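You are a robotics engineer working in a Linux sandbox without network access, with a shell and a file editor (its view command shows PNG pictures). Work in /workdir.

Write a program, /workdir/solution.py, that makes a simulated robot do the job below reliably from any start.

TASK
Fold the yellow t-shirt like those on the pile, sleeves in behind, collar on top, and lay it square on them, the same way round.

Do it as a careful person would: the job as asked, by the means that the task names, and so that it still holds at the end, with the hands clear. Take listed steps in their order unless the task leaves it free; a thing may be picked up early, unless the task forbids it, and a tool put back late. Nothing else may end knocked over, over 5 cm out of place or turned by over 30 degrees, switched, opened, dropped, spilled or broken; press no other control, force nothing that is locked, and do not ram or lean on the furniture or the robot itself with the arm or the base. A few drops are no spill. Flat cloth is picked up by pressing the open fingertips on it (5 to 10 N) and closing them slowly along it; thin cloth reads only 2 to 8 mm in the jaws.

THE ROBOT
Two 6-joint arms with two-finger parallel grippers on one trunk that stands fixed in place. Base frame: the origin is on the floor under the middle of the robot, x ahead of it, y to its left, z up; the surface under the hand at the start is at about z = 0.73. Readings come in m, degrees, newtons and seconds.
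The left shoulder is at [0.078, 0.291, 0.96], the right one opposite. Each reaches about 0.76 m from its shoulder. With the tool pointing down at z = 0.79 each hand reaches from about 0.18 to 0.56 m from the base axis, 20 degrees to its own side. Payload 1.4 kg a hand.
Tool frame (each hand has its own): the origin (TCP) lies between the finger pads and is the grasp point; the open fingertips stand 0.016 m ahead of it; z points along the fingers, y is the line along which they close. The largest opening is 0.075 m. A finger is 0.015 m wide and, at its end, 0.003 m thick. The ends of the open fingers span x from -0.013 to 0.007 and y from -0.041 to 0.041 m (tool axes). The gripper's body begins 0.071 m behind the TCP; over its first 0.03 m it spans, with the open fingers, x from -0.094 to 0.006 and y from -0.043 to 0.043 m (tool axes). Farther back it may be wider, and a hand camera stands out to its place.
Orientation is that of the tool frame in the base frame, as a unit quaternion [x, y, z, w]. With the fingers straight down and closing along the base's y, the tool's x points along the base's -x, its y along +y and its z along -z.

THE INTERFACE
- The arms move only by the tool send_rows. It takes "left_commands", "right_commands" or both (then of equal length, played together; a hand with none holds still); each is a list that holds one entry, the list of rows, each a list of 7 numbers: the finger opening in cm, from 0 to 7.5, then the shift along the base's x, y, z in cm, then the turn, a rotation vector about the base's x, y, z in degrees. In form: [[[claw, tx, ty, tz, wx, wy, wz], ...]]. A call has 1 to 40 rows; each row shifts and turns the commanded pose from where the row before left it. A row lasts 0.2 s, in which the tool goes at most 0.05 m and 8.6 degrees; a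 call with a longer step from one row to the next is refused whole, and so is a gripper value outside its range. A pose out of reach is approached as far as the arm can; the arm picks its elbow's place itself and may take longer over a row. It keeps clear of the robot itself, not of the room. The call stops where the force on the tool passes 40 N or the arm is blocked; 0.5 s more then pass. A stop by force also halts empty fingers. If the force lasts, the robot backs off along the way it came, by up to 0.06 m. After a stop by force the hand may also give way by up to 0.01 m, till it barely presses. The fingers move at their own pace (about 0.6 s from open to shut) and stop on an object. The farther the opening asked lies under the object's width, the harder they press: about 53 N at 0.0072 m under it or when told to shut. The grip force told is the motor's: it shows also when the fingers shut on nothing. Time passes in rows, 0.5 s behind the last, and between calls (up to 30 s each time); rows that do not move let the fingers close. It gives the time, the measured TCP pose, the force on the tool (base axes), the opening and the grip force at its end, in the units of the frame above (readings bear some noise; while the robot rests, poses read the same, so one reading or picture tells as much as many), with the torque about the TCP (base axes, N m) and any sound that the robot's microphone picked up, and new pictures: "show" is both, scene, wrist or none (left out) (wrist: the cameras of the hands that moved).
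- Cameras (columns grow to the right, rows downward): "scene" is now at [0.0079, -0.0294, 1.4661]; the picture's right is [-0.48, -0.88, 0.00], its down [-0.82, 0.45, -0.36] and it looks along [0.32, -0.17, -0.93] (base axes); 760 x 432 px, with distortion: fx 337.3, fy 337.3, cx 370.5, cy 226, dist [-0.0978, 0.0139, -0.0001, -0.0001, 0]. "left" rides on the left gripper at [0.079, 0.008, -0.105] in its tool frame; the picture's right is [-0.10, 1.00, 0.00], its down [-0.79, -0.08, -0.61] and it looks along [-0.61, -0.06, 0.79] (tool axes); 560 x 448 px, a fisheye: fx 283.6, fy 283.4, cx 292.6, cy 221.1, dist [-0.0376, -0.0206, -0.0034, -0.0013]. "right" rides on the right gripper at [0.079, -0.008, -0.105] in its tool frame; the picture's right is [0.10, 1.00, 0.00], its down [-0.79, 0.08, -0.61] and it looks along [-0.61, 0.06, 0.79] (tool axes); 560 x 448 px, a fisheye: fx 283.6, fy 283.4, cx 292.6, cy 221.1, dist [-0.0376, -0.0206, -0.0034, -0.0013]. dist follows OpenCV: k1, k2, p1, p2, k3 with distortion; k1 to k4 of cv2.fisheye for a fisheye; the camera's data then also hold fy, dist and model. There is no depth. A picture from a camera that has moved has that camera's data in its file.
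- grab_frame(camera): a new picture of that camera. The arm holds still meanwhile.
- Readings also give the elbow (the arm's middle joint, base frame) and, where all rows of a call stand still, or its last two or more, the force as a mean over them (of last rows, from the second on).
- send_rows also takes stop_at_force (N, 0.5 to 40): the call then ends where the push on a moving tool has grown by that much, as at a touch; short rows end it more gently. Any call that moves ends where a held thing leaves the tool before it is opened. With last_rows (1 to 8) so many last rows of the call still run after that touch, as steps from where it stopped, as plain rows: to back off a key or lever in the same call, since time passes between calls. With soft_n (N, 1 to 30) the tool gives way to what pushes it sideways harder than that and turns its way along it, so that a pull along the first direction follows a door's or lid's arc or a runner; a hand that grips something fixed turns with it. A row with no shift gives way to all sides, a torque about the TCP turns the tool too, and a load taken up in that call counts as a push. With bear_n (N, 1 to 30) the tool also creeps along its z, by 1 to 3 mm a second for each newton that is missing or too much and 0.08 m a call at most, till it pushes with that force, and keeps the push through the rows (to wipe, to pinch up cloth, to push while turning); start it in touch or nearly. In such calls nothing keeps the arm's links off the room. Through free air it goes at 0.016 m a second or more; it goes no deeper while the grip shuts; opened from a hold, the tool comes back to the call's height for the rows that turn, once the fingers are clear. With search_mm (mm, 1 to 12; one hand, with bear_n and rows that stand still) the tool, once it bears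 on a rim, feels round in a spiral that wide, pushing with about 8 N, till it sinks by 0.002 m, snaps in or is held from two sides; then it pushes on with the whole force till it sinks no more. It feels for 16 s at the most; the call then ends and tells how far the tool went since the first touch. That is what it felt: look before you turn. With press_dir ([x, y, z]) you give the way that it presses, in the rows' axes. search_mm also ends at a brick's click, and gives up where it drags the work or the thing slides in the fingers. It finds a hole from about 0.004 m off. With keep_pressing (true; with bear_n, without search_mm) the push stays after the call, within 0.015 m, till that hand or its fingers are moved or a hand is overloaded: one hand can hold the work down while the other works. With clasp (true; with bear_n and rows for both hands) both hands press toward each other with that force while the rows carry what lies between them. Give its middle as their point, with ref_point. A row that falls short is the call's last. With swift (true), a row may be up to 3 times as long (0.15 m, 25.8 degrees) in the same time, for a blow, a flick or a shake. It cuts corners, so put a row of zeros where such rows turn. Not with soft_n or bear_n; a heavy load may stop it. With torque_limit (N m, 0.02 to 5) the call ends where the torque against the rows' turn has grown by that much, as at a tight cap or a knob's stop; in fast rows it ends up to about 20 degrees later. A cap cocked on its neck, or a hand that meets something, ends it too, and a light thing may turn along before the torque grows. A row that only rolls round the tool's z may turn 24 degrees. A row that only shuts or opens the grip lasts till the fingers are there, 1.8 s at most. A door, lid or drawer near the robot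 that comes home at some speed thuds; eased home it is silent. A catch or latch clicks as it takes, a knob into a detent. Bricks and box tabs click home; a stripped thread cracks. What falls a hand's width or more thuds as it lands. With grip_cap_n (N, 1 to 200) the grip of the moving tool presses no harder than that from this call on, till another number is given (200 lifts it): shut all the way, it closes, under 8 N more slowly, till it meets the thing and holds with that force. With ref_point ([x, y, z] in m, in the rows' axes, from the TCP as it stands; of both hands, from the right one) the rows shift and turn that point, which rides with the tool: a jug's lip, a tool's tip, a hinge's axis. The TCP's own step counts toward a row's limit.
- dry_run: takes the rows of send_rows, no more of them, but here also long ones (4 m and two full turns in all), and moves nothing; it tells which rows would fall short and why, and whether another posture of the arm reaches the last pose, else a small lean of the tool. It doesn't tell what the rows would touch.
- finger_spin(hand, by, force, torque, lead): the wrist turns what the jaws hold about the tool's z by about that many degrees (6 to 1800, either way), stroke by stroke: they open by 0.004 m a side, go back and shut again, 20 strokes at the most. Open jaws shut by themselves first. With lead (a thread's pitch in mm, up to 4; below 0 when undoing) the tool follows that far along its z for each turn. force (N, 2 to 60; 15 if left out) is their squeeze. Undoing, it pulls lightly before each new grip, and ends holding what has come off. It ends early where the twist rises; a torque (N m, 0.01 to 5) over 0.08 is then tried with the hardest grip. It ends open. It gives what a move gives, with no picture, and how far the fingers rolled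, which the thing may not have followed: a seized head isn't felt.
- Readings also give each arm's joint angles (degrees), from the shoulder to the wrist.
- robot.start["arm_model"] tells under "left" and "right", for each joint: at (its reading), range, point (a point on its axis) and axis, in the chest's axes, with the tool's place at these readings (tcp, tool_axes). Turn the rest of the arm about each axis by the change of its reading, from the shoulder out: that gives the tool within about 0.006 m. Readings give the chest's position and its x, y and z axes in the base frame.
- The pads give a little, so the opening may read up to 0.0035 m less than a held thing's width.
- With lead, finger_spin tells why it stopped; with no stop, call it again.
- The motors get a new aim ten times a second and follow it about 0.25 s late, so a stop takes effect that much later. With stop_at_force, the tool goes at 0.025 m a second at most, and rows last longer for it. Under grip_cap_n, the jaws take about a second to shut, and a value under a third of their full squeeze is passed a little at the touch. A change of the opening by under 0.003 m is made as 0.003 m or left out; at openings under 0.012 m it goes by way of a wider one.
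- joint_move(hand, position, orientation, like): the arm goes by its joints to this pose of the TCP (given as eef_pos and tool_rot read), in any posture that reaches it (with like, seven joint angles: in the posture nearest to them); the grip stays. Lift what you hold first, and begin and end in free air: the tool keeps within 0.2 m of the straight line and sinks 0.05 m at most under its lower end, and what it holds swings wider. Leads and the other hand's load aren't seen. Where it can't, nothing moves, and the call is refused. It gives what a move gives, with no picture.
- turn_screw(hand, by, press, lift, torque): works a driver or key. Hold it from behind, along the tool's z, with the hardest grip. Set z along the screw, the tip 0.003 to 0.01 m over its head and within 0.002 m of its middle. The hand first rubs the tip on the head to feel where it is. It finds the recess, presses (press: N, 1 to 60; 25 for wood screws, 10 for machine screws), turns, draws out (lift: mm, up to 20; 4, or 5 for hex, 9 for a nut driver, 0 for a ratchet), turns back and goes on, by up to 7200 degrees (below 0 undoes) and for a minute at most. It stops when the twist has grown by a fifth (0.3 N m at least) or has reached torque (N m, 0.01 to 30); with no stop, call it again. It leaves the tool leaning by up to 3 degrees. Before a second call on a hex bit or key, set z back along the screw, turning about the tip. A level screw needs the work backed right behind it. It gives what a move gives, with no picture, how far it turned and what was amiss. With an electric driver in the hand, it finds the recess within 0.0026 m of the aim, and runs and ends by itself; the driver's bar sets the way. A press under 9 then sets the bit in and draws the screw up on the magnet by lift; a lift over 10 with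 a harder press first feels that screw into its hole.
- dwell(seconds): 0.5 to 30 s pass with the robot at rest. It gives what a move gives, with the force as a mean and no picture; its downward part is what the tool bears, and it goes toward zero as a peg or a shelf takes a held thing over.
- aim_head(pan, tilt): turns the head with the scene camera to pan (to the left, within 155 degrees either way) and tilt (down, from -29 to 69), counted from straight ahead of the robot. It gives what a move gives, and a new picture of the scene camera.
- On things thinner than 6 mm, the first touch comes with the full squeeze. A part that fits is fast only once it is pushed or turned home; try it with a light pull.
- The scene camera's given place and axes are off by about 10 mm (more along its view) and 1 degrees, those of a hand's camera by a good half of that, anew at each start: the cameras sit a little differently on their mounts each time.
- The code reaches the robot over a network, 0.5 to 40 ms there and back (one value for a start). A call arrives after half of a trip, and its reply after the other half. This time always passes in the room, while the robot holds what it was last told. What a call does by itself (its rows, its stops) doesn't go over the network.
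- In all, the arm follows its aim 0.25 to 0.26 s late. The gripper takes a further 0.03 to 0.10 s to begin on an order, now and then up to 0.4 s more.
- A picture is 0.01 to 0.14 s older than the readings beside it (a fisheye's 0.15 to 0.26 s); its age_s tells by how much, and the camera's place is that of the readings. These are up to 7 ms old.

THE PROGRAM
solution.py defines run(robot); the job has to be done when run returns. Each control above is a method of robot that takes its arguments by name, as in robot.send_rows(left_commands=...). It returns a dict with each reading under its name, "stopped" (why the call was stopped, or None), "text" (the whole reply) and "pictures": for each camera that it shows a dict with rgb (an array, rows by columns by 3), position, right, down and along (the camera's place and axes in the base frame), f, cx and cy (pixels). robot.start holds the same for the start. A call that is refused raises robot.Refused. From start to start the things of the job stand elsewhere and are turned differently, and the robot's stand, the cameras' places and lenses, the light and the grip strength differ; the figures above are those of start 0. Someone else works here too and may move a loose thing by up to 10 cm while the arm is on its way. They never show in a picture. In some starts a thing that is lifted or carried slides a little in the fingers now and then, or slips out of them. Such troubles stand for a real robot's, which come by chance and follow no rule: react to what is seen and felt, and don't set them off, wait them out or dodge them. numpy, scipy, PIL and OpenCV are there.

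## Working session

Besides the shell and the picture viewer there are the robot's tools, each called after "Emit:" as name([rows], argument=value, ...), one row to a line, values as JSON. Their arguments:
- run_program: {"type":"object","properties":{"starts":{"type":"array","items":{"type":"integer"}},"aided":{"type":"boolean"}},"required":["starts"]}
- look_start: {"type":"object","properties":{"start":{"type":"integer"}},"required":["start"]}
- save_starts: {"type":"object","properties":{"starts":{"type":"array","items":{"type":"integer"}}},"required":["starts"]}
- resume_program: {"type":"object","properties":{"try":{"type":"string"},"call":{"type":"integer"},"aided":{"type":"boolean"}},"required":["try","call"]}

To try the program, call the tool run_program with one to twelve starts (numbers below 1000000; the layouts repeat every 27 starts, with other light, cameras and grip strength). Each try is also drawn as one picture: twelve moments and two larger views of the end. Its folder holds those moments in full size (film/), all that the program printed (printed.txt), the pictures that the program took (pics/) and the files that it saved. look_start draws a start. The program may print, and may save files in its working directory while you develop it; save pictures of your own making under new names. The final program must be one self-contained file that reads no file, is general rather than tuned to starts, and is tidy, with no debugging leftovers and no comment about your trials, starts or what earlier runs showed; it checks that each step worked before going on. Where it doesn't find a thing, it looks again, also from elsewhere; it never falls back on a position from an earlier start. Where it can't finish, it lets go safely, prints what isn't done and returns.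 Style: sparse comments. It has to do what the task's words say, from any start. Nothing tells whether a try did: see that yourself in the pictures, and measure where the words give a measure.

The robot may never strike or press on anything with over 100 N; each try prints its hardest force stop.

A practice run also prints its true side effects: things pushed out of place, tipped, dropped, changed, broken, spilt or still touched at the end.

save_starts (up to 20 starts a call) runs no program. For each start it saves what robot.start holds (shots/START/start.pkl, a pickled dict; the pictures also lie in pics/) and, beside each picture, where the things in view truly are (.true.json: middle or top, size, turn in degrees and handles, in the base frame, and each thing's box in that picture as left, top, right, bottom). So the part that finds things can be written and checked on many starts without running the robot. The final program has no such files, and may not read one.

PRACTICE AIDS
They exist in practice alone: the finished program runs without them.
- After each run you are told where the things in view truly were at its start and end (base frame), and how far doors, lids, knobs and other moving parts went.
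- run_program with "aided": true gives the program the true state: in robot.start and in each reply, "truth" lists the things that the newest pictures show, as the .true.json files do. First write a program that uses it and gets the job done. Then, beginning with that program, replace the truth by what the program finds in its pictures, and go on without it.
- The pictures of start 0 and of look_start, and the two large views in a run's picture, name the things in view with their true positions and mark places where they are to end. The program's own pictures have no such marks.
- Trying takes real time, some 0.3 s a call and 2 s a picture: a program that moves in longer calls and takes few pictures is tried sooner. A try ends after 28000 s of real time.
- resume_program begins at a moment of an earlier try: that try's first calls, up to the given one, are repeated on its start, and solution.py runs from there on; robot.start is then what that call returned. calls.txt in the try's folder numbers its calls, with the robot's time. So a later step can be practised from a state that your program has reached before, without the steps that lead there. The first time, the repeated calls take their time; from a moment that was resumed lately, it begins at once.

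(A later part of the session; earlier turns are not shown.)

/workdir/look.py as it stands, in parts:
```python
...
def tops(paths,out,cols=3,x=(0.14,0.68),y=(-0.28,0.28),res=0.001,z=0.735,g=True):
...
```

```bash
cd /workdir; cat exp.py; cat lib.py look.py setvar.py fake.py
```

```text
VARIANT = {669.4: 0, 627.1: 1, 684.7: 2, 628.6: 3, 689.3: 4, 667.1: 5, 695.1: 0, 641.0: 1, 699.8: 2, 651.6: 3, 707.8: 4, 705.6: 1}
V = 0.092
U = {'far': 0.348, 'near': 0.025}
TILT = {'far': 32, 'near': -5}

def other(h): return 'left' if h == 'right' else 'right'

def route(b, stops, stiff=(1.5, 1, 1), guess=None):
    """stops: (tips, wish, options)"""
    way = []
    for tips, wish, k in stops:
        k = dict(k); claw = k.pop('claw', None)
        guess, bad, _ = b.room.postures(tips, wish, stiff, guess)
        if bad > 0.003: log('      posture', {h: (tips[h].round(3).tolist(), guess[h].round().tolist()) for h in tips}, 'bad %.3f' % bad, b.room.strain(tips, A([[guess[h] for h in tips]])).argmax())
        way.append({**{h: (tips[h], turn(guess[h]), claw) for h in tips}, **k})
    return way

def pinch(b, P, wish, opening, tag, z0=0.0, force=8):
    ang, bad, _ = b.room.postures(P, wish, (1.5, 1, 30))
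    if bad > 0.003: log('      pinch posture bad', bad)
    def high(h, z):
        p = P[h] + UP * z; p[0] = min(p[0], b.room.wall - 0.07 - 0.8 * z); return p
    b.go(route(b, [({h: high(h, 0.11) + [0, 0.07 * SIDE[h] * (len(P) - 1), 0] for h in P}, ang, dict(claw=opening)), ({h: high(h, 0.06) for h in P}, ang, {}),
                   ({h: P[h] + UP * (0.02 + z0) for h in P}, ang, {})], (1.5, 1, 10)), tag + ' over', show='wrist')
    off = {h: (b.cmd[h][0] - b.pose(h)[0]) * [0.6, 0.6, 0] for h in P}
    todo = list(P)
    for attempt in range(3):
        touch = {h: P[h] + off[h] + UP * 0.004 + turn(ang[h]).apply([-0.004 * attempt, 0, 0]) * [1, 1, 0] for h in todo}
        deep = {h: touch[h] - give(h, P[h], ang[h]) * (force + 3 * attempt) for h in todo}
        n = int((opening - 1.3) / 0.45)
        way = [{**{h: (touch[h], turn(ang[h])) for h in todo}, 'n': 2}, {**{h: (deep[h],) for h in todo}, 'n': 2}]
        way += [{h: (deep[h] - UP * 0.0015 * (j % 2 == 0), None, opening - (opening - 1.3) * (j + 1) / n) for h in todo} for j in range(n)]
        way += [{h: (deep[h] - UP * 0.003, None, 0) for h in todo}]
        b.go(way, tag + ' shut')
        todo = [h for h in todo if b.gap(h) < 0.001]
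        if not todo: break
        b.go([{**{h: (deep[h], None, opening) for h in todo}, 'n': 3}, {**{h: (touch[h] + UP * 0.015,) for h in todo}, 'n': 2}], tag + ' again')
    return ang

def release(b, hands, out, tag, way=(), claw=3.0, show=None):
    if way: b.go(way, tag + ' down', show=show)
    b.go([{**{h: (b.cmd[h][0] + out * 0.008 + UP * 0.002, None, claw) for h in hands}, 'n': 3},
          {**{h: (b.cmd[h][0] + out * 0.008 + UP * 0.03 - b.cmd[h][1].apply([0, 0, 0.025]),) for h in hands}, 'n': 3}], tag + ' free')

def park(b, tag, y=0.3):
    now = {h: angles_of(b.cmd[h][1]) for h in SIDE}
    mid = {h: A([np.clip(b.cmd[h][0][0], 0.26, b.room.wall - 0.17), b.cmd[h][0][1] + 0.08 * SIDE[h] * (abs(b.cmd[h][0][1]) < 0.25), max(0.86, b.cmd[h][0][2])]) for h in SIDE}
    b.go(route(b, [(mid, now, {})]) + [{h: (A([0.28, (y if h == 'left' else -0.3), 0.96]), turn((0, 0, 0))) for h in SIDE}], tag + ' park', show='scene')
    t = b.shirt(); log('   ', t['corners'], t['own_corners'], t['neck'], t['top_z'])

def set_grips(b, H, a, s):
    x = (H + unit(a + 90) * s * V)[0]; c = unit(a)[0]
    U['near'] = float(np.clip((0.236 - x) / c, 0.025, 0.06)); U['far'] = float(np.clip((b.room.wall - 0.085 - x) / c, 0.32, 0.348))

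def line(H, a, far, v, z, slack=0.0):
    role = {far: 'far', other(far): 'near'}
    tips = {h: H + unit(a) * (U[r] + (slack if r == 'far' else -slack)) + unit(a + 90) * v + UP * z for h, r in role.items()}
    return tips, {h: (a, TILT[r], 0) for h, r in role.items()}

def line_cost(b, H, a, far, s, start=None):
    c = 0
    for (H_, a_, v, z, st) in [(*(start or (H, a)), s * V, 0, (1.5, 1, 30)), (H, a, s * (V - 0.14), 0.145, (1.5, 0.5, 0.5)), (H, a, s * V, 0.012, (1.5, 1, 1))]:
        c += b.room.postures(*line(H_, a_, far, v, z), st)[2]
    return c

def plan(b, H, a):
    best = []
    for s in (1, -1):
        for y in (-0.05, -0.02, 0.01, 0.04, 0.07):
            shift = (y - (H + unit(a) * 0.19)[1])
            if shift * s < 0.015 or shift * s > 0.2: continue
            for da in {0, -np.clip(a, -6, 6)}:
                a1 = a + da; H1 = H + unit(a) * 0.19 + A([0, shift, 0]) - unit(a1) * 0.19
                if shift * s < 0.015 + 0.17 * np.radians(abs(da)): continue
                set_grips(b, H, a, s); c1, f1 = min((line_cost(b, H1, a1, f, s, (H, a)), f) for f in SIDE)
                set_grips(b, H1, a1, -s); c2, f2 = min((line_cost(b, H1, a1, f, -s), f) for f in SIDE)
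                C, ap = b.room.pile; edge = min(((C + unit(ap) * i + unit(ap + 90) * -0.095) - H1) @ unit(a1 + 90) for i in (-0.105, 0.105))
                best.append((c1 + c2 + 1000 * abs(shift) + 5 * abs(da) + 1e5 * max(0, 0.15 - edge), s, y, a1, f1, f2, H1))
    best.sort(key=lambda t: t[0]); log('plan', [(int(t[0]), *t[1:3], int(t[3]), *t[4:6]) for t in best[:3]])
    return best[0][1:]

def side(b, H0, a0, H, a, s, far, tag, extra, top):
    set_grips(b, H0, a0, s)
    pinch(b, *line(H0, a0, far, s * V, 0), 4.0, tag)
    p0 = line(H0, a0, far, s * V, 0, 0.002)[0]
    tips, wish = line(H, a, far, s * (V - top), top, 0.002)
    def at(v, z, **k): return (*line(H, a, far, s * (V + v), z, 0.002), k)
    def rise(f, **k): return ({h: p0[h] + (tips[h] - p0[h]) * [f ** 1.3, f ** 1.3, f] for h in p0}, wish, k)
    way = route(b, [rise(0.2, n=3), rise(0.45, step=0.025), rise(0.7, step=0.025), rise(1, step=0.025),
                    at(-top + 0.012, top - 0.004, step=0.015), at(-top + 0.035, top - 0.022, step=0.02), at(-0.075, 0.085, step=0.02), at(-0.035, 0.045, step=0.02), at(-0.008, 0.02, step=0.015), at(extra, 0.012, step=0.015)])
    b.go(way[:4], tag + ' up', show='both')
    release(b, SIDE, unit(a + 90) * s, tag, way[4:]); park(b, tag)

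def fit_pose(model, seen):
    m, p = A(model), A(seen)[:, :2]; zm = (m - m.mean(0)) @ [1, 1j]; zp = (p - p.mean(0)) @ [1, 1j]
    a = np.degrees(np.angle((zp * zm.conj()).sum())); c = m.mean(0)
    return A([*p.mean(0), TABLE]) - unit(a) * c[0] - unit(a + 90) * c[1], a

def fold(b):
    t = b.shirt(); o = t['own_corners']
    H0, a0 = fit_pose([(0, 0.1505), (0, -0.1505), (0.385, 0)], [o[0], o[1], t['neck']])
    s, y, a, f1, f2, H = plan(b, H0, a0)
    side(b, H0, a0, H, a, s, f1, 'op1', 0.0, 0.15)
    t = b.shirt(); o = t['own_corners']
    H, a = fit_pose([(0, -s * 0.1505), (0.305, -s * 0.23), (0.385, 0)], [o[(1 + s) // 2], o[2 if s > 0 else 3], t['neck']])
    log('pose', H, a)
    side(b, H, a, H, a, -s, f2, 'op2', 0.0, 0.145)
    c = A(b.shirt()['centre']); eu, ev = unit(a), unit(a + 90); H = H + ev * ((c - H) @ ev) * 0.7 + eu * ((A(b.shirt()['neck']) - H) @ eu - 0.385)
    def pair(p, a, w=0.066, **k): return ({h: p + unit(a + 90) * w * SIDE[h] for h in SIDE}, {h: (a - 90 * SIDE[h], 30, 0) for h in SIDE}, k)
    pinch(b, *pair(H + eu * 0.19, a, 0.065)[:2], 4.0, 'op3')
    C, ap = b.room.pile; a2 = float(np.clip(ap, -15, 15)); e2 = unit(a2)
    F = A([np.clip(C[0] - 0.1 + 0.3 * np.sin(np.radians(ap)) * 0.6, 0.26, b.room.wall - 0.31), min(0.08, C[1] - 0.27), TABLE]); F[1] -= 0.1 * np.sin(np.radians(a2))
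    top = min(0.33, (b.room.wall - 0.11 - H[0]) / eu[0])
    way = route(b, [pair(H + eu * 0.195 + UP * 0.03, a, n=3), pair(H + eu * (0.19 + top) / 2 + UP * 0.13, a, step=0.025), pair(H + eu * top + UP * 0.22, a, step=0.025), pair(F + e2 * 0.21 + UP * 0.215, a2, step=0.02),
                    pair(F + e2 * 0.2 + UP * 0.19, a2, step=0.02), pair(F + e2 * 0.13 + UP * 0.12, a2, step=0.025), pair(F + e2 * 0.06 + UP * 0.05, a2, step=0.025), pair(F + UP * 0.018, a2, step=0.015)])
    b.go(way[:4], 'op3 up', show='both')
    release(b, SIDE, -e2, 'op3', way[4:]); park(b, 'op3', 0.42)
    return a2

def carry(b, a0, k):
    C, a = b.room.pile; h = 'left'; eu, ev = unit(a0), unit(a0 + 90)
    q = A(b.shirt()['corners']); u = np.sort(q @ eu); v = np.sort(q @ ev)
    u0, u1, v0, v1 = u[:2].mean(), u[2:].mean(), v[:2].mean(), v[2:].mean()
    c = eu * (u0 + u1) / 2 + ev * (v0 + v1) / 2 + UP * TABLE; hl, hw = (u1 - u0) / 2, (v1 - v0) / 2
    log('packet', c.round(3), 2 * hl, 2 * hw, 'variant', k)
    kind, lift = [('side', 0.09), ('side', 0.14), ('side', 0.23), ('corner', 0.31), ('fold', 0.25), ('corner', 0.12)][k]
    if kind == 'side': g = (0, hw - 0.016); da = 90; yaw = 0; span = 2 * hw
    if kind == 'fold': g = (-hl + 0.016, 0); da = 180; yaw = -90; span = 2 * hl
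    if kind == 'corner': g = (-hl + 0.022, hw - 0.022); da = 138; yaw = 48; span = 2 * np.hypot(hw, hl) - 0.02
    G = c + eu * g[0] + ev * g[1]; d0 = unit(a0 + da); d = unit(a + da)
    pinch(b, {h: G}, {h: (a0 + yaw, 5, 0)}, 5.0, 'carry', 0.02)
    def at(p, aa, **kk): return ({h: p}, {h: (aa + yaw, 5, 0)}, kk)
    E = C + unit(a) * g[0] + unit(a + 90) * g[1] + d * 0.012 + UP * 0.041
    if lift < 0.2:
        up = [at(G + UP * 0.04, a0, n=3), at(G + UP * lift + d0 * 0.01, a0, step=0.02), at(E - d * 0.15 + UP * (lift - 0.041), a, step=0.02)]
        way = [at(E - d * 0.08 + UP * (lift - 0.041) * 0.8, a, step=0.015), at(E + UP * 0.02, a, step=0.015)]
    else:
        up = [at(G + UP * 0.04, a0, n=3), at(G + UP * lift * 0.6 - d0 * span * 0.3, a0, step=0.02), at(G + UP * lift - d0 * span * 0.6, a0, step=0.02), at(E - d * (span - 0.01) + UP * (lift - 0.031), a, step=0.02)]
        way = [at(E - d * (span - 0.015) + UP * (span - 0.025), a, step=0.015), at(E - d * 0.05 + UP * 0.05, a, step=0.02), at(E + UP * 0.02, a, step=0.015)]
    b.go(route(b, up, (3, 1, 1)), 'carry up', show='scene')
    release(b, [h], d, 'carry', route(b, way, (3, 1, 1)), claw=4.0, show='both')
    b.go([{h: (b.cmd[h][0] + UP * 0.05 - A([0.03, 0, 0]),)}, {h: (A([0.3, 0.05, 0.96]), turn((0, 0, 0)))}], 'away', show='scene')
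    t = b.shirt(); log('   ', t['corners'], t['own_corners'], t['neck'], t['top_z'])

def run(robot):
    b = Bot(robot); T = robot.start['truth']
    t = max((t for t in T if t['name'].startswith('folded')), key=lambda t: t['centre'][2])
    towel = [t for t in T if t['name'] == 'checked towel'][0]['centre']
    b.room = Room(0.64 + towel[0] - 0.256, towel[1] + 1.14, (A([*t['centre'][:2], TABLE]), t['yaw'] + 90))
    k = VARIANT.get(round(robot.start['pictures']['scene']['f'] + robot.start['pictures']['left']['f'], 1), 0)
    robot.aim_head(pan=0, tilt=69)
    carry(b, fold(b), k)
import numpy as np, cv2, json, pickle
from PIL import Image
def project(cam, P):
    P=np.asarray(P,float); d=P-np.asarray(cam['position'])
    x=d@np.asarray(cam['right']); y=d@np.asarray(cam['down']); z=d@np.asarray(cam['along'])
    k=cam['dist']
    if cam['model']=='fisheye':
        r=np.hypot(x,y)+1e-12; th=np.arctan2(r,z); t2=th*th
        td=th*(1+t2*(k[0]+t2*(k[1]+t2*(k[2]+t2*k[3])))); u=td*x/r; v=td*y/r; ok=th<1.2
    else:
        zz=np.maximum(z,1e-6); a=x/zz; b=y/zz; r2=a*a+b*b; s=1+r2*(k[0]+r2*(k[1]+r2*k[4]))
        u=a*s+2*k[2]*a*b+k[3]*(r2+2*a*a); v=b*s+k[2]*(r2+2*b*b)+2*k[3]*a*b; ok=(z>0)&(r2<3.5)
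    return np.where(ok,cam['f']*u+cam['cx'],-9), np.where(ok,cam['fy']*v+cam['cy'],-9)
def topview(cam,z=0.732,x=(0.1,0.8),y=(-0.5,0.7),res=0.001):
    X,Y=np.meshgrid(np.arange(x[1],x[0],-res),np.arange(y[1],y[0],-res),indexing='ij')
    u,v=project(cam,np.stack([X,Y,np.full_like(X,z)],-1))
    return cv2.remap(np.ascontiguousarray(cam['rgb']),u.astype('f4'),v.astype('f4'),cv2.INTER_CUBIC)
def grid(im,x,y,res,step=0.05):
    im=im.copy()
    for gx in np.arange(np.ceil(x[0]/step),x[1]/step)*step:
        r=int(round((x[1]-gx)/res)); im[min(r,im.shape[0]-1),::6]=(255,0,255); cv2.putText(im,'%.2f'%gx,(0,r),0,0.4,(255,0,0))
    for gy in np.arange(np.ceil(y[0]/step),y[1]/step)*step:
        c=int(round((y[1]-gy)/res)); im[::6,min(c,im.shape[1]-1)]=(255,0,255); cv2.putText(im,'%.2f'%gy,(c,12),0,0.35,(255,0,0))
    return im
def load(p):
    c=json.load(open(p+'.json')); c['rgb']=np.array(Image.open(p+'.png').convert('RGB')); return c
def ray(cam,u,v):
    p=np.array([[[u,v]]],float); K=np.array([[cam['f'],0,cam['cx']],[0,cam['fy'],cam['cy']],[0,0,1]])
    if cam['model']=='fisheye': q=cv2.fisheye.undistortPoints(p,K,np.array(cam['dist'],float))[0,0]
    else: q=cv2.undistortPoints(p,K,np.array(cam['dist'],float))[0,0]
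    d=q[0]*np.array(cam['right'])+q[1]*np.array(cam['down'])+np.array(cam['along']); return d/np.linalg.norm(d)
def sheet(paths,out,cols=3,scale=1.0,crop=None):
    from PIL import ImageDraw
    ims=[]
    for p in paths:
        im=Image.open(p).convert('RGB')
        if crop and 'scene' in p or crop and 'film' in p: im=im.crop(crop)
        im=im.resize((int(im.width*scale),int(im.height*scale)),Image.BICUBIC); ImageDraw.Draw(im).text((3,3),p.split('/')[-1],fill='red'); ims.append(im)
    w=max(i.width for i in ims);h=max(i.height for i in ims)
    W=Image.new('RGB',(w*cols,h*((len(ims)+cols-1)//cols)))
    for i,im in enumerate(ims): W.paste(im,(i%cols*w,i//cols*h))
    W.save(out)
import sys,glob
from lib import *
def tops(paths,out,cols=3,x=(0.14,0.68),y=(-0.28,0.28),res=0.001,z=0.735,g=True):
    ims=[]
    for p in paths:
        im=topview(load(p[:-4]),z,x,y,res); m=np.percentile(im,97); im=np.clip((im/m)**0.8*235,0,255).astype('u1')
        if g: im=grid(im,x,y,res,0.1)
        cv2.putText(im,p.split('/')[-3][4:]+' '+p.split('/')[-1][:-4],(40,im.shape[0]-8),0,0.5,(255,255,255)); ims.append(im)
    while len(ims)%cols: ims.append(ims[0]*0)
    Image.fromarray(np.vstack([np.hstack(ims[i:i+cols]) for i in range(0,len(ims),cols)])).save(out)
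import pickle,re,sys
V={}
for a in sys.argv[1:]:
    s,k=a.split(':'); st=pickle.load(open(f'shots/{s}/start.pkl','rb'))
    V[round(st['pictures']['scene']['f']+st['pictures']['left']['f'],1)]=int(k)
assert len(V)==len(sys.argv)-1
t=re.sub(r'VARIANT = \{.*\}','VARIANT = %r'%V,open('exp.py').read()); open('exp.py','w').write(t)
import pickle, json, sys, glob, os, time, numpy as np
from scipy.spatial.transform import Rotation as Rot
import solution as S
class Fake:
    class Refused(Exception): pass
    def __init__(s,n):
        s.start=pickle.load(open(f'/workdir/shots/{n}/start.pkl','rb')); s.start['truth']=[t for f in glob.glob(f'/workdir/shots/{n}/pics/*.true.json') for t in json.load(open(f))['things']]; s.st=dict(s.start); s.st['text']=''; s.st['pictures']={}
    def aim_head(s,**k): return s.st
    def grab_frame(s,**k): return s.st
    def send_rows(s,**k):
        st=dict(s.st)
        for h in ('left','right'):
            if h+'_commands' in k:
                p=np.array(st[h+'_eef_pos']);R=Rot.from_quat(st[h+'_tool_rot']); rows=k[h+'_commands'][0]
                assert len(rows)<=40
                for r in rows:
                    assert np.linalg.norm(r[1:4])<=5 and np.linalg.norm(r[4:])<=8.6 and 0<=r[0]<=7.5,r
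                    p=p+np.array(r[1:4])/100;R=Rot.from_rotvec(r[4:],degrees=True)*R
                st[h+'_eef_pos']=p.round(5).tolist();st[h+'_tool_rot']=R.as_quat().tolist(); st[h+'_finger_gap']=max(0.003,r[0]/100)
        st['time']+=0.5+0.2*len(rows); s.st=st; return st
if __name__=='__main__':
    os.chdir('/tmp')
    for n in sys.argv[1:]:
        if os.path.exists('log.txt'): os.remove('log.txt')
        t=time.time(); S.run(Fake(int(n))); L=open('log.txt').read().split('\n')
        print(n,'cpu %.1f'%(time.time()-t),*[l[:170] for l in L if l.startswith('plan') or 'posture' in l][:2],sep=' | ')
```

```bash
cd /workdir; ls runs/010_start10; python3 -c "
from look import *
S=[10,26,19,8,3,14,16,18,7,15,2,20]
for tag in ['op1_park','op2_park','op3_park']:
    tops([glob.glob(f'runs/010_start{s}/p*_{tag}_scene.png')[0] for s in S],f'v/{tag}.png',4,x=(0.16,0.68),y=(-0.26,0.26),res=0.0014,g=False)
tops([glob.glob(f'runs/010_start{s}/p*_away_scene.png')[0] for s in S],f'v/away.png',4,x=(0.16,0.7),y=(0.08,0.64),res=0.0014,z=0.775,g=False)
"; grep -H '!\|again\|posture' runs/010_*/log.txt | cut -c1-220
```

```text
calls.txt
film
film.png
log.txt
p01_op1_over_left.json
p01_op1_over_left.png
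p01_op1_over_right.json
p01_op1_over_right.png
p02_op1_up_left.json
p02_op1_up_left.png
p02_op1_up_right.json
p02_op1_up_right.png
p02_op1_up_scene.json
p02_op1_up_scene.png
p03_op1_park_scene.json
p03_op1_park_scene.png
p04_op2_over_left.json
p04_op2_over_left.png
p04_op2_over_right.json
p04_op2_over_right.png
p05_op2_up_left.json
p05_op2_up_left.png
p05_op2_up_right.json
p05_op2_up_right.png
p05_op2_up_scene.json
p05_op2_up_scene.png
p06_op2_park_scene.json
p06_op2_park_scene.png
p07_op3_over_left.json
p07_op3_over_left.png
p07_op3_over_right.json
p07_op3_over_right.png
p08_op3_up_left.json
p08_op3_up_left.png
p08_op3_up_right.json
p08_op3_up_right.png
p08_op3_up_scene.json
p08_op3_up_scene.png
p09_op3_park_scene.json
p09_op3_park_scene.png
p10_carry_over_left.json
p10_carry_over_left.png
p11_carry_up_scene.json
p11_carry_up_scene.png
p12_carry_down_left.json
p12_carry_down_left.png
p12_carry_down_scene.json
p12_carry_down_scene.png
p13_away_scene.json
p13_away_scene.png
pics
printed.txt
solution.py
runs/010_start10/log.txt:    ! left hand out of reach, approached as far as the arm can: row 8 (row 8: the arm would meet the other arm; short by 0.017 m and 2.0 degrees)
runs/010_start10/log.txt:    ! right hand out of reach, approached as far as the arm can: row 8 (row 8: the arm would meet the other arm; short by 0.011 m and 0.0 degrees)
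runs/010_start10/log.txt:    ! right hand out of reach, approached as far as the arm can: row 1 (row 1: the arm would meet the other arm; short by 0.03 m and 0.0 degrees)
runs/010_start10/log.txt:    ! left hand out of reach, approached as far as the arm can: row 6 (row 6: the arm would meet the other arm; short by 0.008 m and 0.0 degrees)
runs/010_start10/log.txt:    ! left hand out of reach, approached as far as the arm can: row 1 (row 1: the arm would meet the other arm; short by 0.021 m and 0.0 degrees)
runs/010_start10/log.txt:    ! right hand out of reach, approached as far as the arm can: row 1 (row 1: the arm would meet the other arm; short by 0.026 m and 0.0 degrees)
runs/010_start10/log.txt:    ! left hand out of reach, approached as far as the arm can: row 1 (row 1: the arm would meet the other arm; short by 0.026 m and 0.0 degrees)
runs/010_start10/log.txt:    ! right hand out of reach, approached as far as the arm can: row 1 (row 1: the arm would meet the other arm; short by 0.008 m and 1.0 degrees)
runs/010_start10/log.txt:    ! right hand out of reach, approached as far as the arm can: row 1 (row 1: the arm would meet the other arm; short by 0.031 m and 1.0 degrees)
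runs/010_start10/log.txt:    ! the left forearm leant on something, up to 5 N
runs/010_start10/log.txt:    ! the right forearm leant on something, up to 24 N
runs/010_start10/log.txt:    ! stopped in row 13 (right hand): the arm was blocked; the commanded pose is now the measured one
runs/010_start15/log.txt:    ! the left forearm leant on something, up to 5 N
runs/010_start16/log.txt:    ! right hand out of reach, approached as far as the arm can: row 1 (row 1: the arm would meet the other arm; short by 0.017 m and 0.0 degrees)
runs/010_start16/log.txt:    ! left hand out of reach, approached as far as the arm can: row 1 (row 1: the arm would meet the other arm; short by 0.024 m and 3.0 degrees)
runs/010_start16/log.txt:    ! right hand out of reach, approached as far as the arm can: row 1 (row 1: the arm would meet the other arm; short by 0.031 m and 3.0 degrees)
runs/010_start16/log.txt:    ! stopped in row 1 (left hand): the arm was blocked (arm near the other arm); the commanded pose is now the measured one
runs/010_start16/log.txt:    ! left hand out of reach, approached as far as the arm can: row 1 (row 1: the arm would meet the other arm; short by 0.023 m and 3.0 degrees)
runs/010_start16/log.txt:    ! right hand out of reach, approached as far as the arm can: row 1 (row 1: the arm would meet the other arm; short by 0.026 m and 3.0 degrees)
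runs/010_start16/log.txt:    ! stopped in row 1 (left hand): the arm was blocked (arm near the other arm); the commanded pose is now the measured one
runs/010_start16/log.txt:    ! left hand out of reach, approached as far as the arm can: row 1 (row 1: the arm would meet the other arm; short by 0.025 m and 3.0 degrees)
runs/010_start16/log.txt:    ! right hand out of reach, approached as far as the arm can: row 1 (row 1: the arm would meet the other arm; short by 0.03 m and 4.0 degrees)
runs/010_start16/log.txt:    ! stopped in row 1 (left hand): the arm was blocked (arm near the other arm); the commanded pose is now the measured one
runs/010_start16/log.txt:    ! right hand out of reach, approached as far as the arm can: row 1 (row 1: the arm would meet the other arm; short by 0.013 m and 2.0 degrees)
runs/010_start16/log.txt:    ! right hand out of reach, approached as far as the arm can: row 4 (row 4: the arm would meet the other arm; short by 0.013 m and 0.0 degrees)
runs/010_start16/log.txt:    ! right hand out of reach, approached as far as the arm can: row 1 (row 1: the arm would meet the other arm; short by 0.016 m and 0.0 degrees)
runs/010_start18/log.txt:    ! stopped in row 8 (right hand): the force on the tool passed its limit at 40 N (the readings are from after the stop); the commanded pose is now the measured one
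runs/010_start18/log.txt:    ! stopped in row 5 (right hand): the force on the tool passed its limit at 40 N (the readings are from after the stop); the commanded pose is now the measured one
runs/010_start19/log.txt:    ! left hand out of reach, approached as far as the arm can: row 10 (row 10: the arm would meet the other arm; short by 0.015 m and 0.0 degrees)
runs/010_start19/log.txt:    ! left hand out of reach, approached as far as the arm can: row 5 (row 5: the arm would meet the other arm; short by 0.008 m and 0.0 degrees)
runs/010_start19/log.txt:    ! the right forearm leant on something, up to 13 N
runs/010_start19/log.txt:    ! right hand out of reach, approached as far as the arm can: row 3 (row 3: the arm would meet the robot's body; short by 0.006 m and 4.0 degrees)
runs/010_start19/log.txt:    ! the left forearm leant on something, up to 10 N
runs/010_start19/log.txt:    ! the right forearm leant on something, up to 8 N
runs/010_start19/log.txt:    ! the left forearm leant on something, up to 11 N
runs/010_start19/log.txt:    ! left hand out of reach, approached as far as the arm can: row 4 (row 4: the arm would meet the other arm; short by 0.003 m and 0.0 degrees)
runs/010_start19/log.txt:    ! the left forearm leant on something, up to 10 N
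runs/010_start19/log.txt:    ! right hand out of reach, approached as far as the arm can: row 3 (row 3: the arm would meet the robot's body; short by 0.007 m and 2.0 degrees)
runs/010_start19/log.txt:    ! the left forearm leant on something, up to 6 N
runs/010_start19/log.txt:    ! the right forearm leant on something, up to 5 N
runs/010_start19/log.txt:    ! the left forearm leant on something, up to 9 N
runs/010_start20/log.txt:    ! left hand out of reach, approached as far as the arm can: row 9 (row 9: the arm would meet the other arm; short by 0.007 m and 0.0 degrees)
runs/010_start20/log.txt:    ! right hand out of reach, approached as far as the arm can: row 5 (row 5: the arm would meet the other arm; short by 0.026 m and 0.0 degrees)
runs/010_start20/log.txt:    ! left hand out of reach, approached as far as the arm can: row 1 (row 1: the arm would meet the other arm; short by 0.025 m and 0.0 degrees)
runs/010_start20/log.txt:    ! right hand out of reach, approached as far as the arm can: row 1 (row 1: the arm would meet the other arm; short by 0.011 m and 0.0 degrees)
runs/010_start20/log.txt:    ! left hand out of reach, approached as far as the arm can: row 1 (row 1: the arm would meet the other arm; short by 0.013 m and 1.0 degrees)
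runs/010_start20/log.txt:    ! right hand out of reach, approached as far as the arm can: row 7 (row 7: the arm would meet the other arm; short by 0.02 m and 0.0 degrees)
runs/010_start20/log.txt:    ! stopped in row 16 (right hand): the force on the tool passed its limit at 40 N (the readings are from after the stop); the commanded pose is now the measured one
runs/010_start20/log.txt:op3 again  r598 t45.0 | r 0.396 -0.110 0.745 (88 30 0) e[-5 -3 -4] Fz -2 g 39.8/0
runs/010_start26/log.txt:    ! left hand out of reach, approached as far as the arm can: row 8 (row 8: the arm would meet the other arm; short by 0.014 m and 0.0 degrees)
runs/010_start26/log.txt:    ! left hand out of reach, approached as far as the arm can: row 5 (row 5: the arm would meet the other arm; short by 0.02 m and 0.0 degrees)
runs/010_start26/log.txt:    ! right hand out of reach, approached as far as the arm can: row 3 (row 3: the arm would meet the robot's body; short by 0.008 m and 6.0 degrees)
runs/010_start26/log.txt:    ! the left wrist leant on something, up to 6 N
runs/010_start3/log.txt:    ! left hand out of reach, approached as far as the arm can: row 4 (row 4: the arm would meet the other arm; short by 0.016 m and 0.0 degrees)
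runs/010_start3/log.txt:    ! right hand out of reach, approached as far as the arm can: row 1 (row 1: the arm would meet the other arm; short by 0.02 m and 0.0 degrees)
runs/010_start3/log.txt:    ! left hand out of reach, approached as far as the arm can: row 4 (row 4: the arm would meet the other arm; short by 0.021 m and 0.0 degrees)
runs/010_start3/log.txt:    ! left hand out of reach, approached as far as the arm can: row 1 (row 1: the arm would meet the other arm; short by 0.011 m and 0.0 degrees)
runs/010_start3/log.txt:    ! right hand out of reach, approached as far as the arm can: row 1 (row 1: the arm would meet the other arm; short by 0.018 m and 0.0 degrees)
runs/010_start3/log.txt:    ! left hand out of reach, approached as far as the arm can: row 1 (row 1: the arm would meet the other arm; short by 0.011 m and 4.0 degrees)
runs/010_start3/log.txt:    ! right hand out of reach, approached as far as the arm can: row 1 (row 1: the arm would meet the other arm; short by 0.006 m and 4.0 degrees)
runs/010_start3/log.txt:    ! stopped in row 1 (left hand): the arm was blocked (arm near the other arm); the commanded pose is now the measured one
runs/010_start3/log.txt:    ! left hand out of reach, approached as far as the arm can: row 1 (row 1: the arm would meet the other arm; short by 0.008 m and 4.0 degrees)
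runs/010_start3/log.txt:    ! right hand out of reach, approached as far as the arm can: row 1 (row 1: the arm would meet the other arm; short by 0.006 m and 4.0 degrees)
runs/010_start3/log.txt:    ! stopped in row 1 (left hand): the arm was blocked (arm near the other arm); the commanded pose is now the measured one
runs/010_start3/log.txt:    ! left hand out of reach, approached as far as the arm can: row 1 (row 1: the arm would meet the other arm; short by 0.008 m and 4.0 degrees)
runs/010_start3/log.txt:    ! right hand out of reach, approached as far as the arm can: row 1 (row 1: the arm would meet the other arm; short by 0.006 m and 4.0 degrees)
runs/010_start3/log.txt:    ! stopped in row 1 (left hand): the arm was blocked (arm near the other arm); the commanded pose is now the measured one
runs/010_start3/log.txt:    ! left hand out of reach, approached as far as the arm can: row 1 (row 1: the arm would meet the other arm; short by 0.008 m and 3.0 degrees)
runs/010_start3/log.txt:    ! right hand out of reach, approached as far as the arm can: row 1 (row 1: the arm would meet the other arm; short by 0.01 m and 4.0 degrees)
runs/010_start3/log.txt:    ! stopped in row 1 (left hand): the arm was blocked (arm near the other arm); the commanded pose is now the measured one
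runs/010_start3/log.txt:    ! right hand out of reach, approached as far as the arm can: row 4 (row 4: the arm would meet the other arm; short by 0.017 m and 0.0 degrees)
runs/010_start3/log.txt:    ! left hand out of reach, approached as far as the arm can: row 1 (row 1: the arm would meet the other arm; short by 0.031 m and 0.0 degrees)
runs/010_start3/log.txt:    ! right hand out of reach, approached as far as the arm can: row 1 (row 1: the arm would meet the other arm; short by 0.029 m and 0.0 degrees)
runs/010_start3/log.txt:    ! stopped in row 1 (left hand): the arm was blocked (arm near the other arm); the commanded pose is now the measured one
runs/010_start3/log.txt:    ! left hand out of reach, approached as far as the arm can: row 1 (row 1: the arm would meet the other arm; short by 0.025 m and 8.0 degrees)
runs/010_start3/log.txt:    ! left hand out of reach, approached as far as the arm can: row 1 (row 1: the arm would meet the other arm; short by 0.025 m and 8.0 degrees)
runs/010_start3/log.txt:    ! left hand out of reach, approached as far as the arm can: row 1 (row 1: the arm would meet the other arm; short by 0.023 m and 8.0 degrees)
runs/010_start3/log.txt:    ! stopped in row 3 (left hand): the arm was blocked (arm near the robot's body); the commanded pose is now the measured one
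runs/010_start3/log.txt:    ! left hand out of reach, approached as far as the arm can: row 1 (row 1: the arm would meet the robot's body; short by 0.029 m and 0.0 degrees)
runs/010_start7/log.txt:    ! left hand out of reach, approached as far as the arm can: row 4 (row 4: the arm would meet the other arm; short by 0.029 m and 0.0 degrees)
runs/010_start7/log.txt:    ! right hand out of reach, approached as far as the arm can: row 13 (row 13: the arm would meet the other arm; short by 0.014 m and 0.0 degrees)
runs/010_start7/log.txt:    ! right hand out of reach, approached as far as the arm can: row 1 (row 1: the arm would meet the other arm; short by 0.013 m and 0.0 degrees)
runs/010_start8/log.txt:    ! left hand out of reach, approached as far as the arm can: row 8 (row 8: the arm would meet the other arm; short by 0.021 m and 0.0 degrees)
runs/010_start8/log.txt:    ! right hand out of reach, approached as far as the arm can: row 8 (row 8: the arm would meet the other arm; short by 0.011 m and 1.0 degrees)
runs/010_start8/log.txt:    ! left hand out of reach, approached as far as the arm can: row 1 (row 1: the arm would meet the other arm; short by 0.017 m and 0.0 degrees)
runs/010_start8/log.txt:    ! the left forearm leant on something, up to 11 N
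runs/010_start8/log.txt:    ! left hand out of reach, approached as far as the arm can: row 12 (row 12: the arm would meet the other arm; short by 0.004 m and 1.0 degrees)
runs/010_start8/log.txt:    ! right hand out of reach, approached as far as the arm can: row 4 (row 4: the arm would meet the other arm; short by 0.013 m and 0.0 degrees)
runs/010_start8/log.txt:    ! right hand out of reach, approached as far as the arm can: row 1 (row 1: the arm would meet the other arm; short by 0.023 m and 0.0 degrees)
runs/010_start8/log.txt:    ! the left forearm leant on something, up to 15 N
runs/010_start8/log.txt:    ! stopped in row 2 (right hand): the arm was blocked; the commanded pose is now the measured one
runs/010_start8/log.txt:    ! right hand out of reach, approached as far as the arm can: row 1 (row 1: the arm would meet the other arm; short by 0.023 m and 4.0 degrees)
runs/010_start8/log.txt:    ! left hand out of reach, approached as far as the arm can: row 1 (row 1: the arm would meet the other arm; short by 0.012 m and 2.0 degrees)
runs/010_start8/log.txt:    ! right hand out of reach, approached as far as the arm can: row 1 (row 1: the arm would meet the other arm; short by 0.02 m and 3.0 degrees)
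runs/010_start8/log.txt:    ! stopped in row 2 (left hand): the arm was blocked (arm near the other arm); the commanded pose is now the measured one
runs/010_start8/log.txt:    ! right hand out of reach, approached as far as the arm can: row 1 (row 1: the arm would meet the other arm; short by 0.035 m and 5.0 degrees)
runs/010_start8/log.txt:    ! left hand out of reach, approached as far as the arm can: row 1 (row 1: the arm would meet the other arm; short by 0.009 m and 1.0 degrees)
runs/010_start8/log.txt:    ! right hand out of reach, approached as far as the arm can: row 1 (row 1: the arm would meet the other arm; short by 0.014 m and 2.0 degrees)
runs/010_start8/log.txt:    ! right hand out of reach, approached as far as the arm can: row 4 (row 4: the arm would meet the other arm; short by 0.016 m and 0.0 degrees)
runs/010_start8/log.txt:    ! the left wrist leant on something, up to 5 N
runs/010_start8/log.txt:    ! left hand out of reach, approached as far as the arm can: row 24 (row 24: joint 4 at its end (1 is at the shoulder); short by 0.019 m and 4.0 degrees)
```

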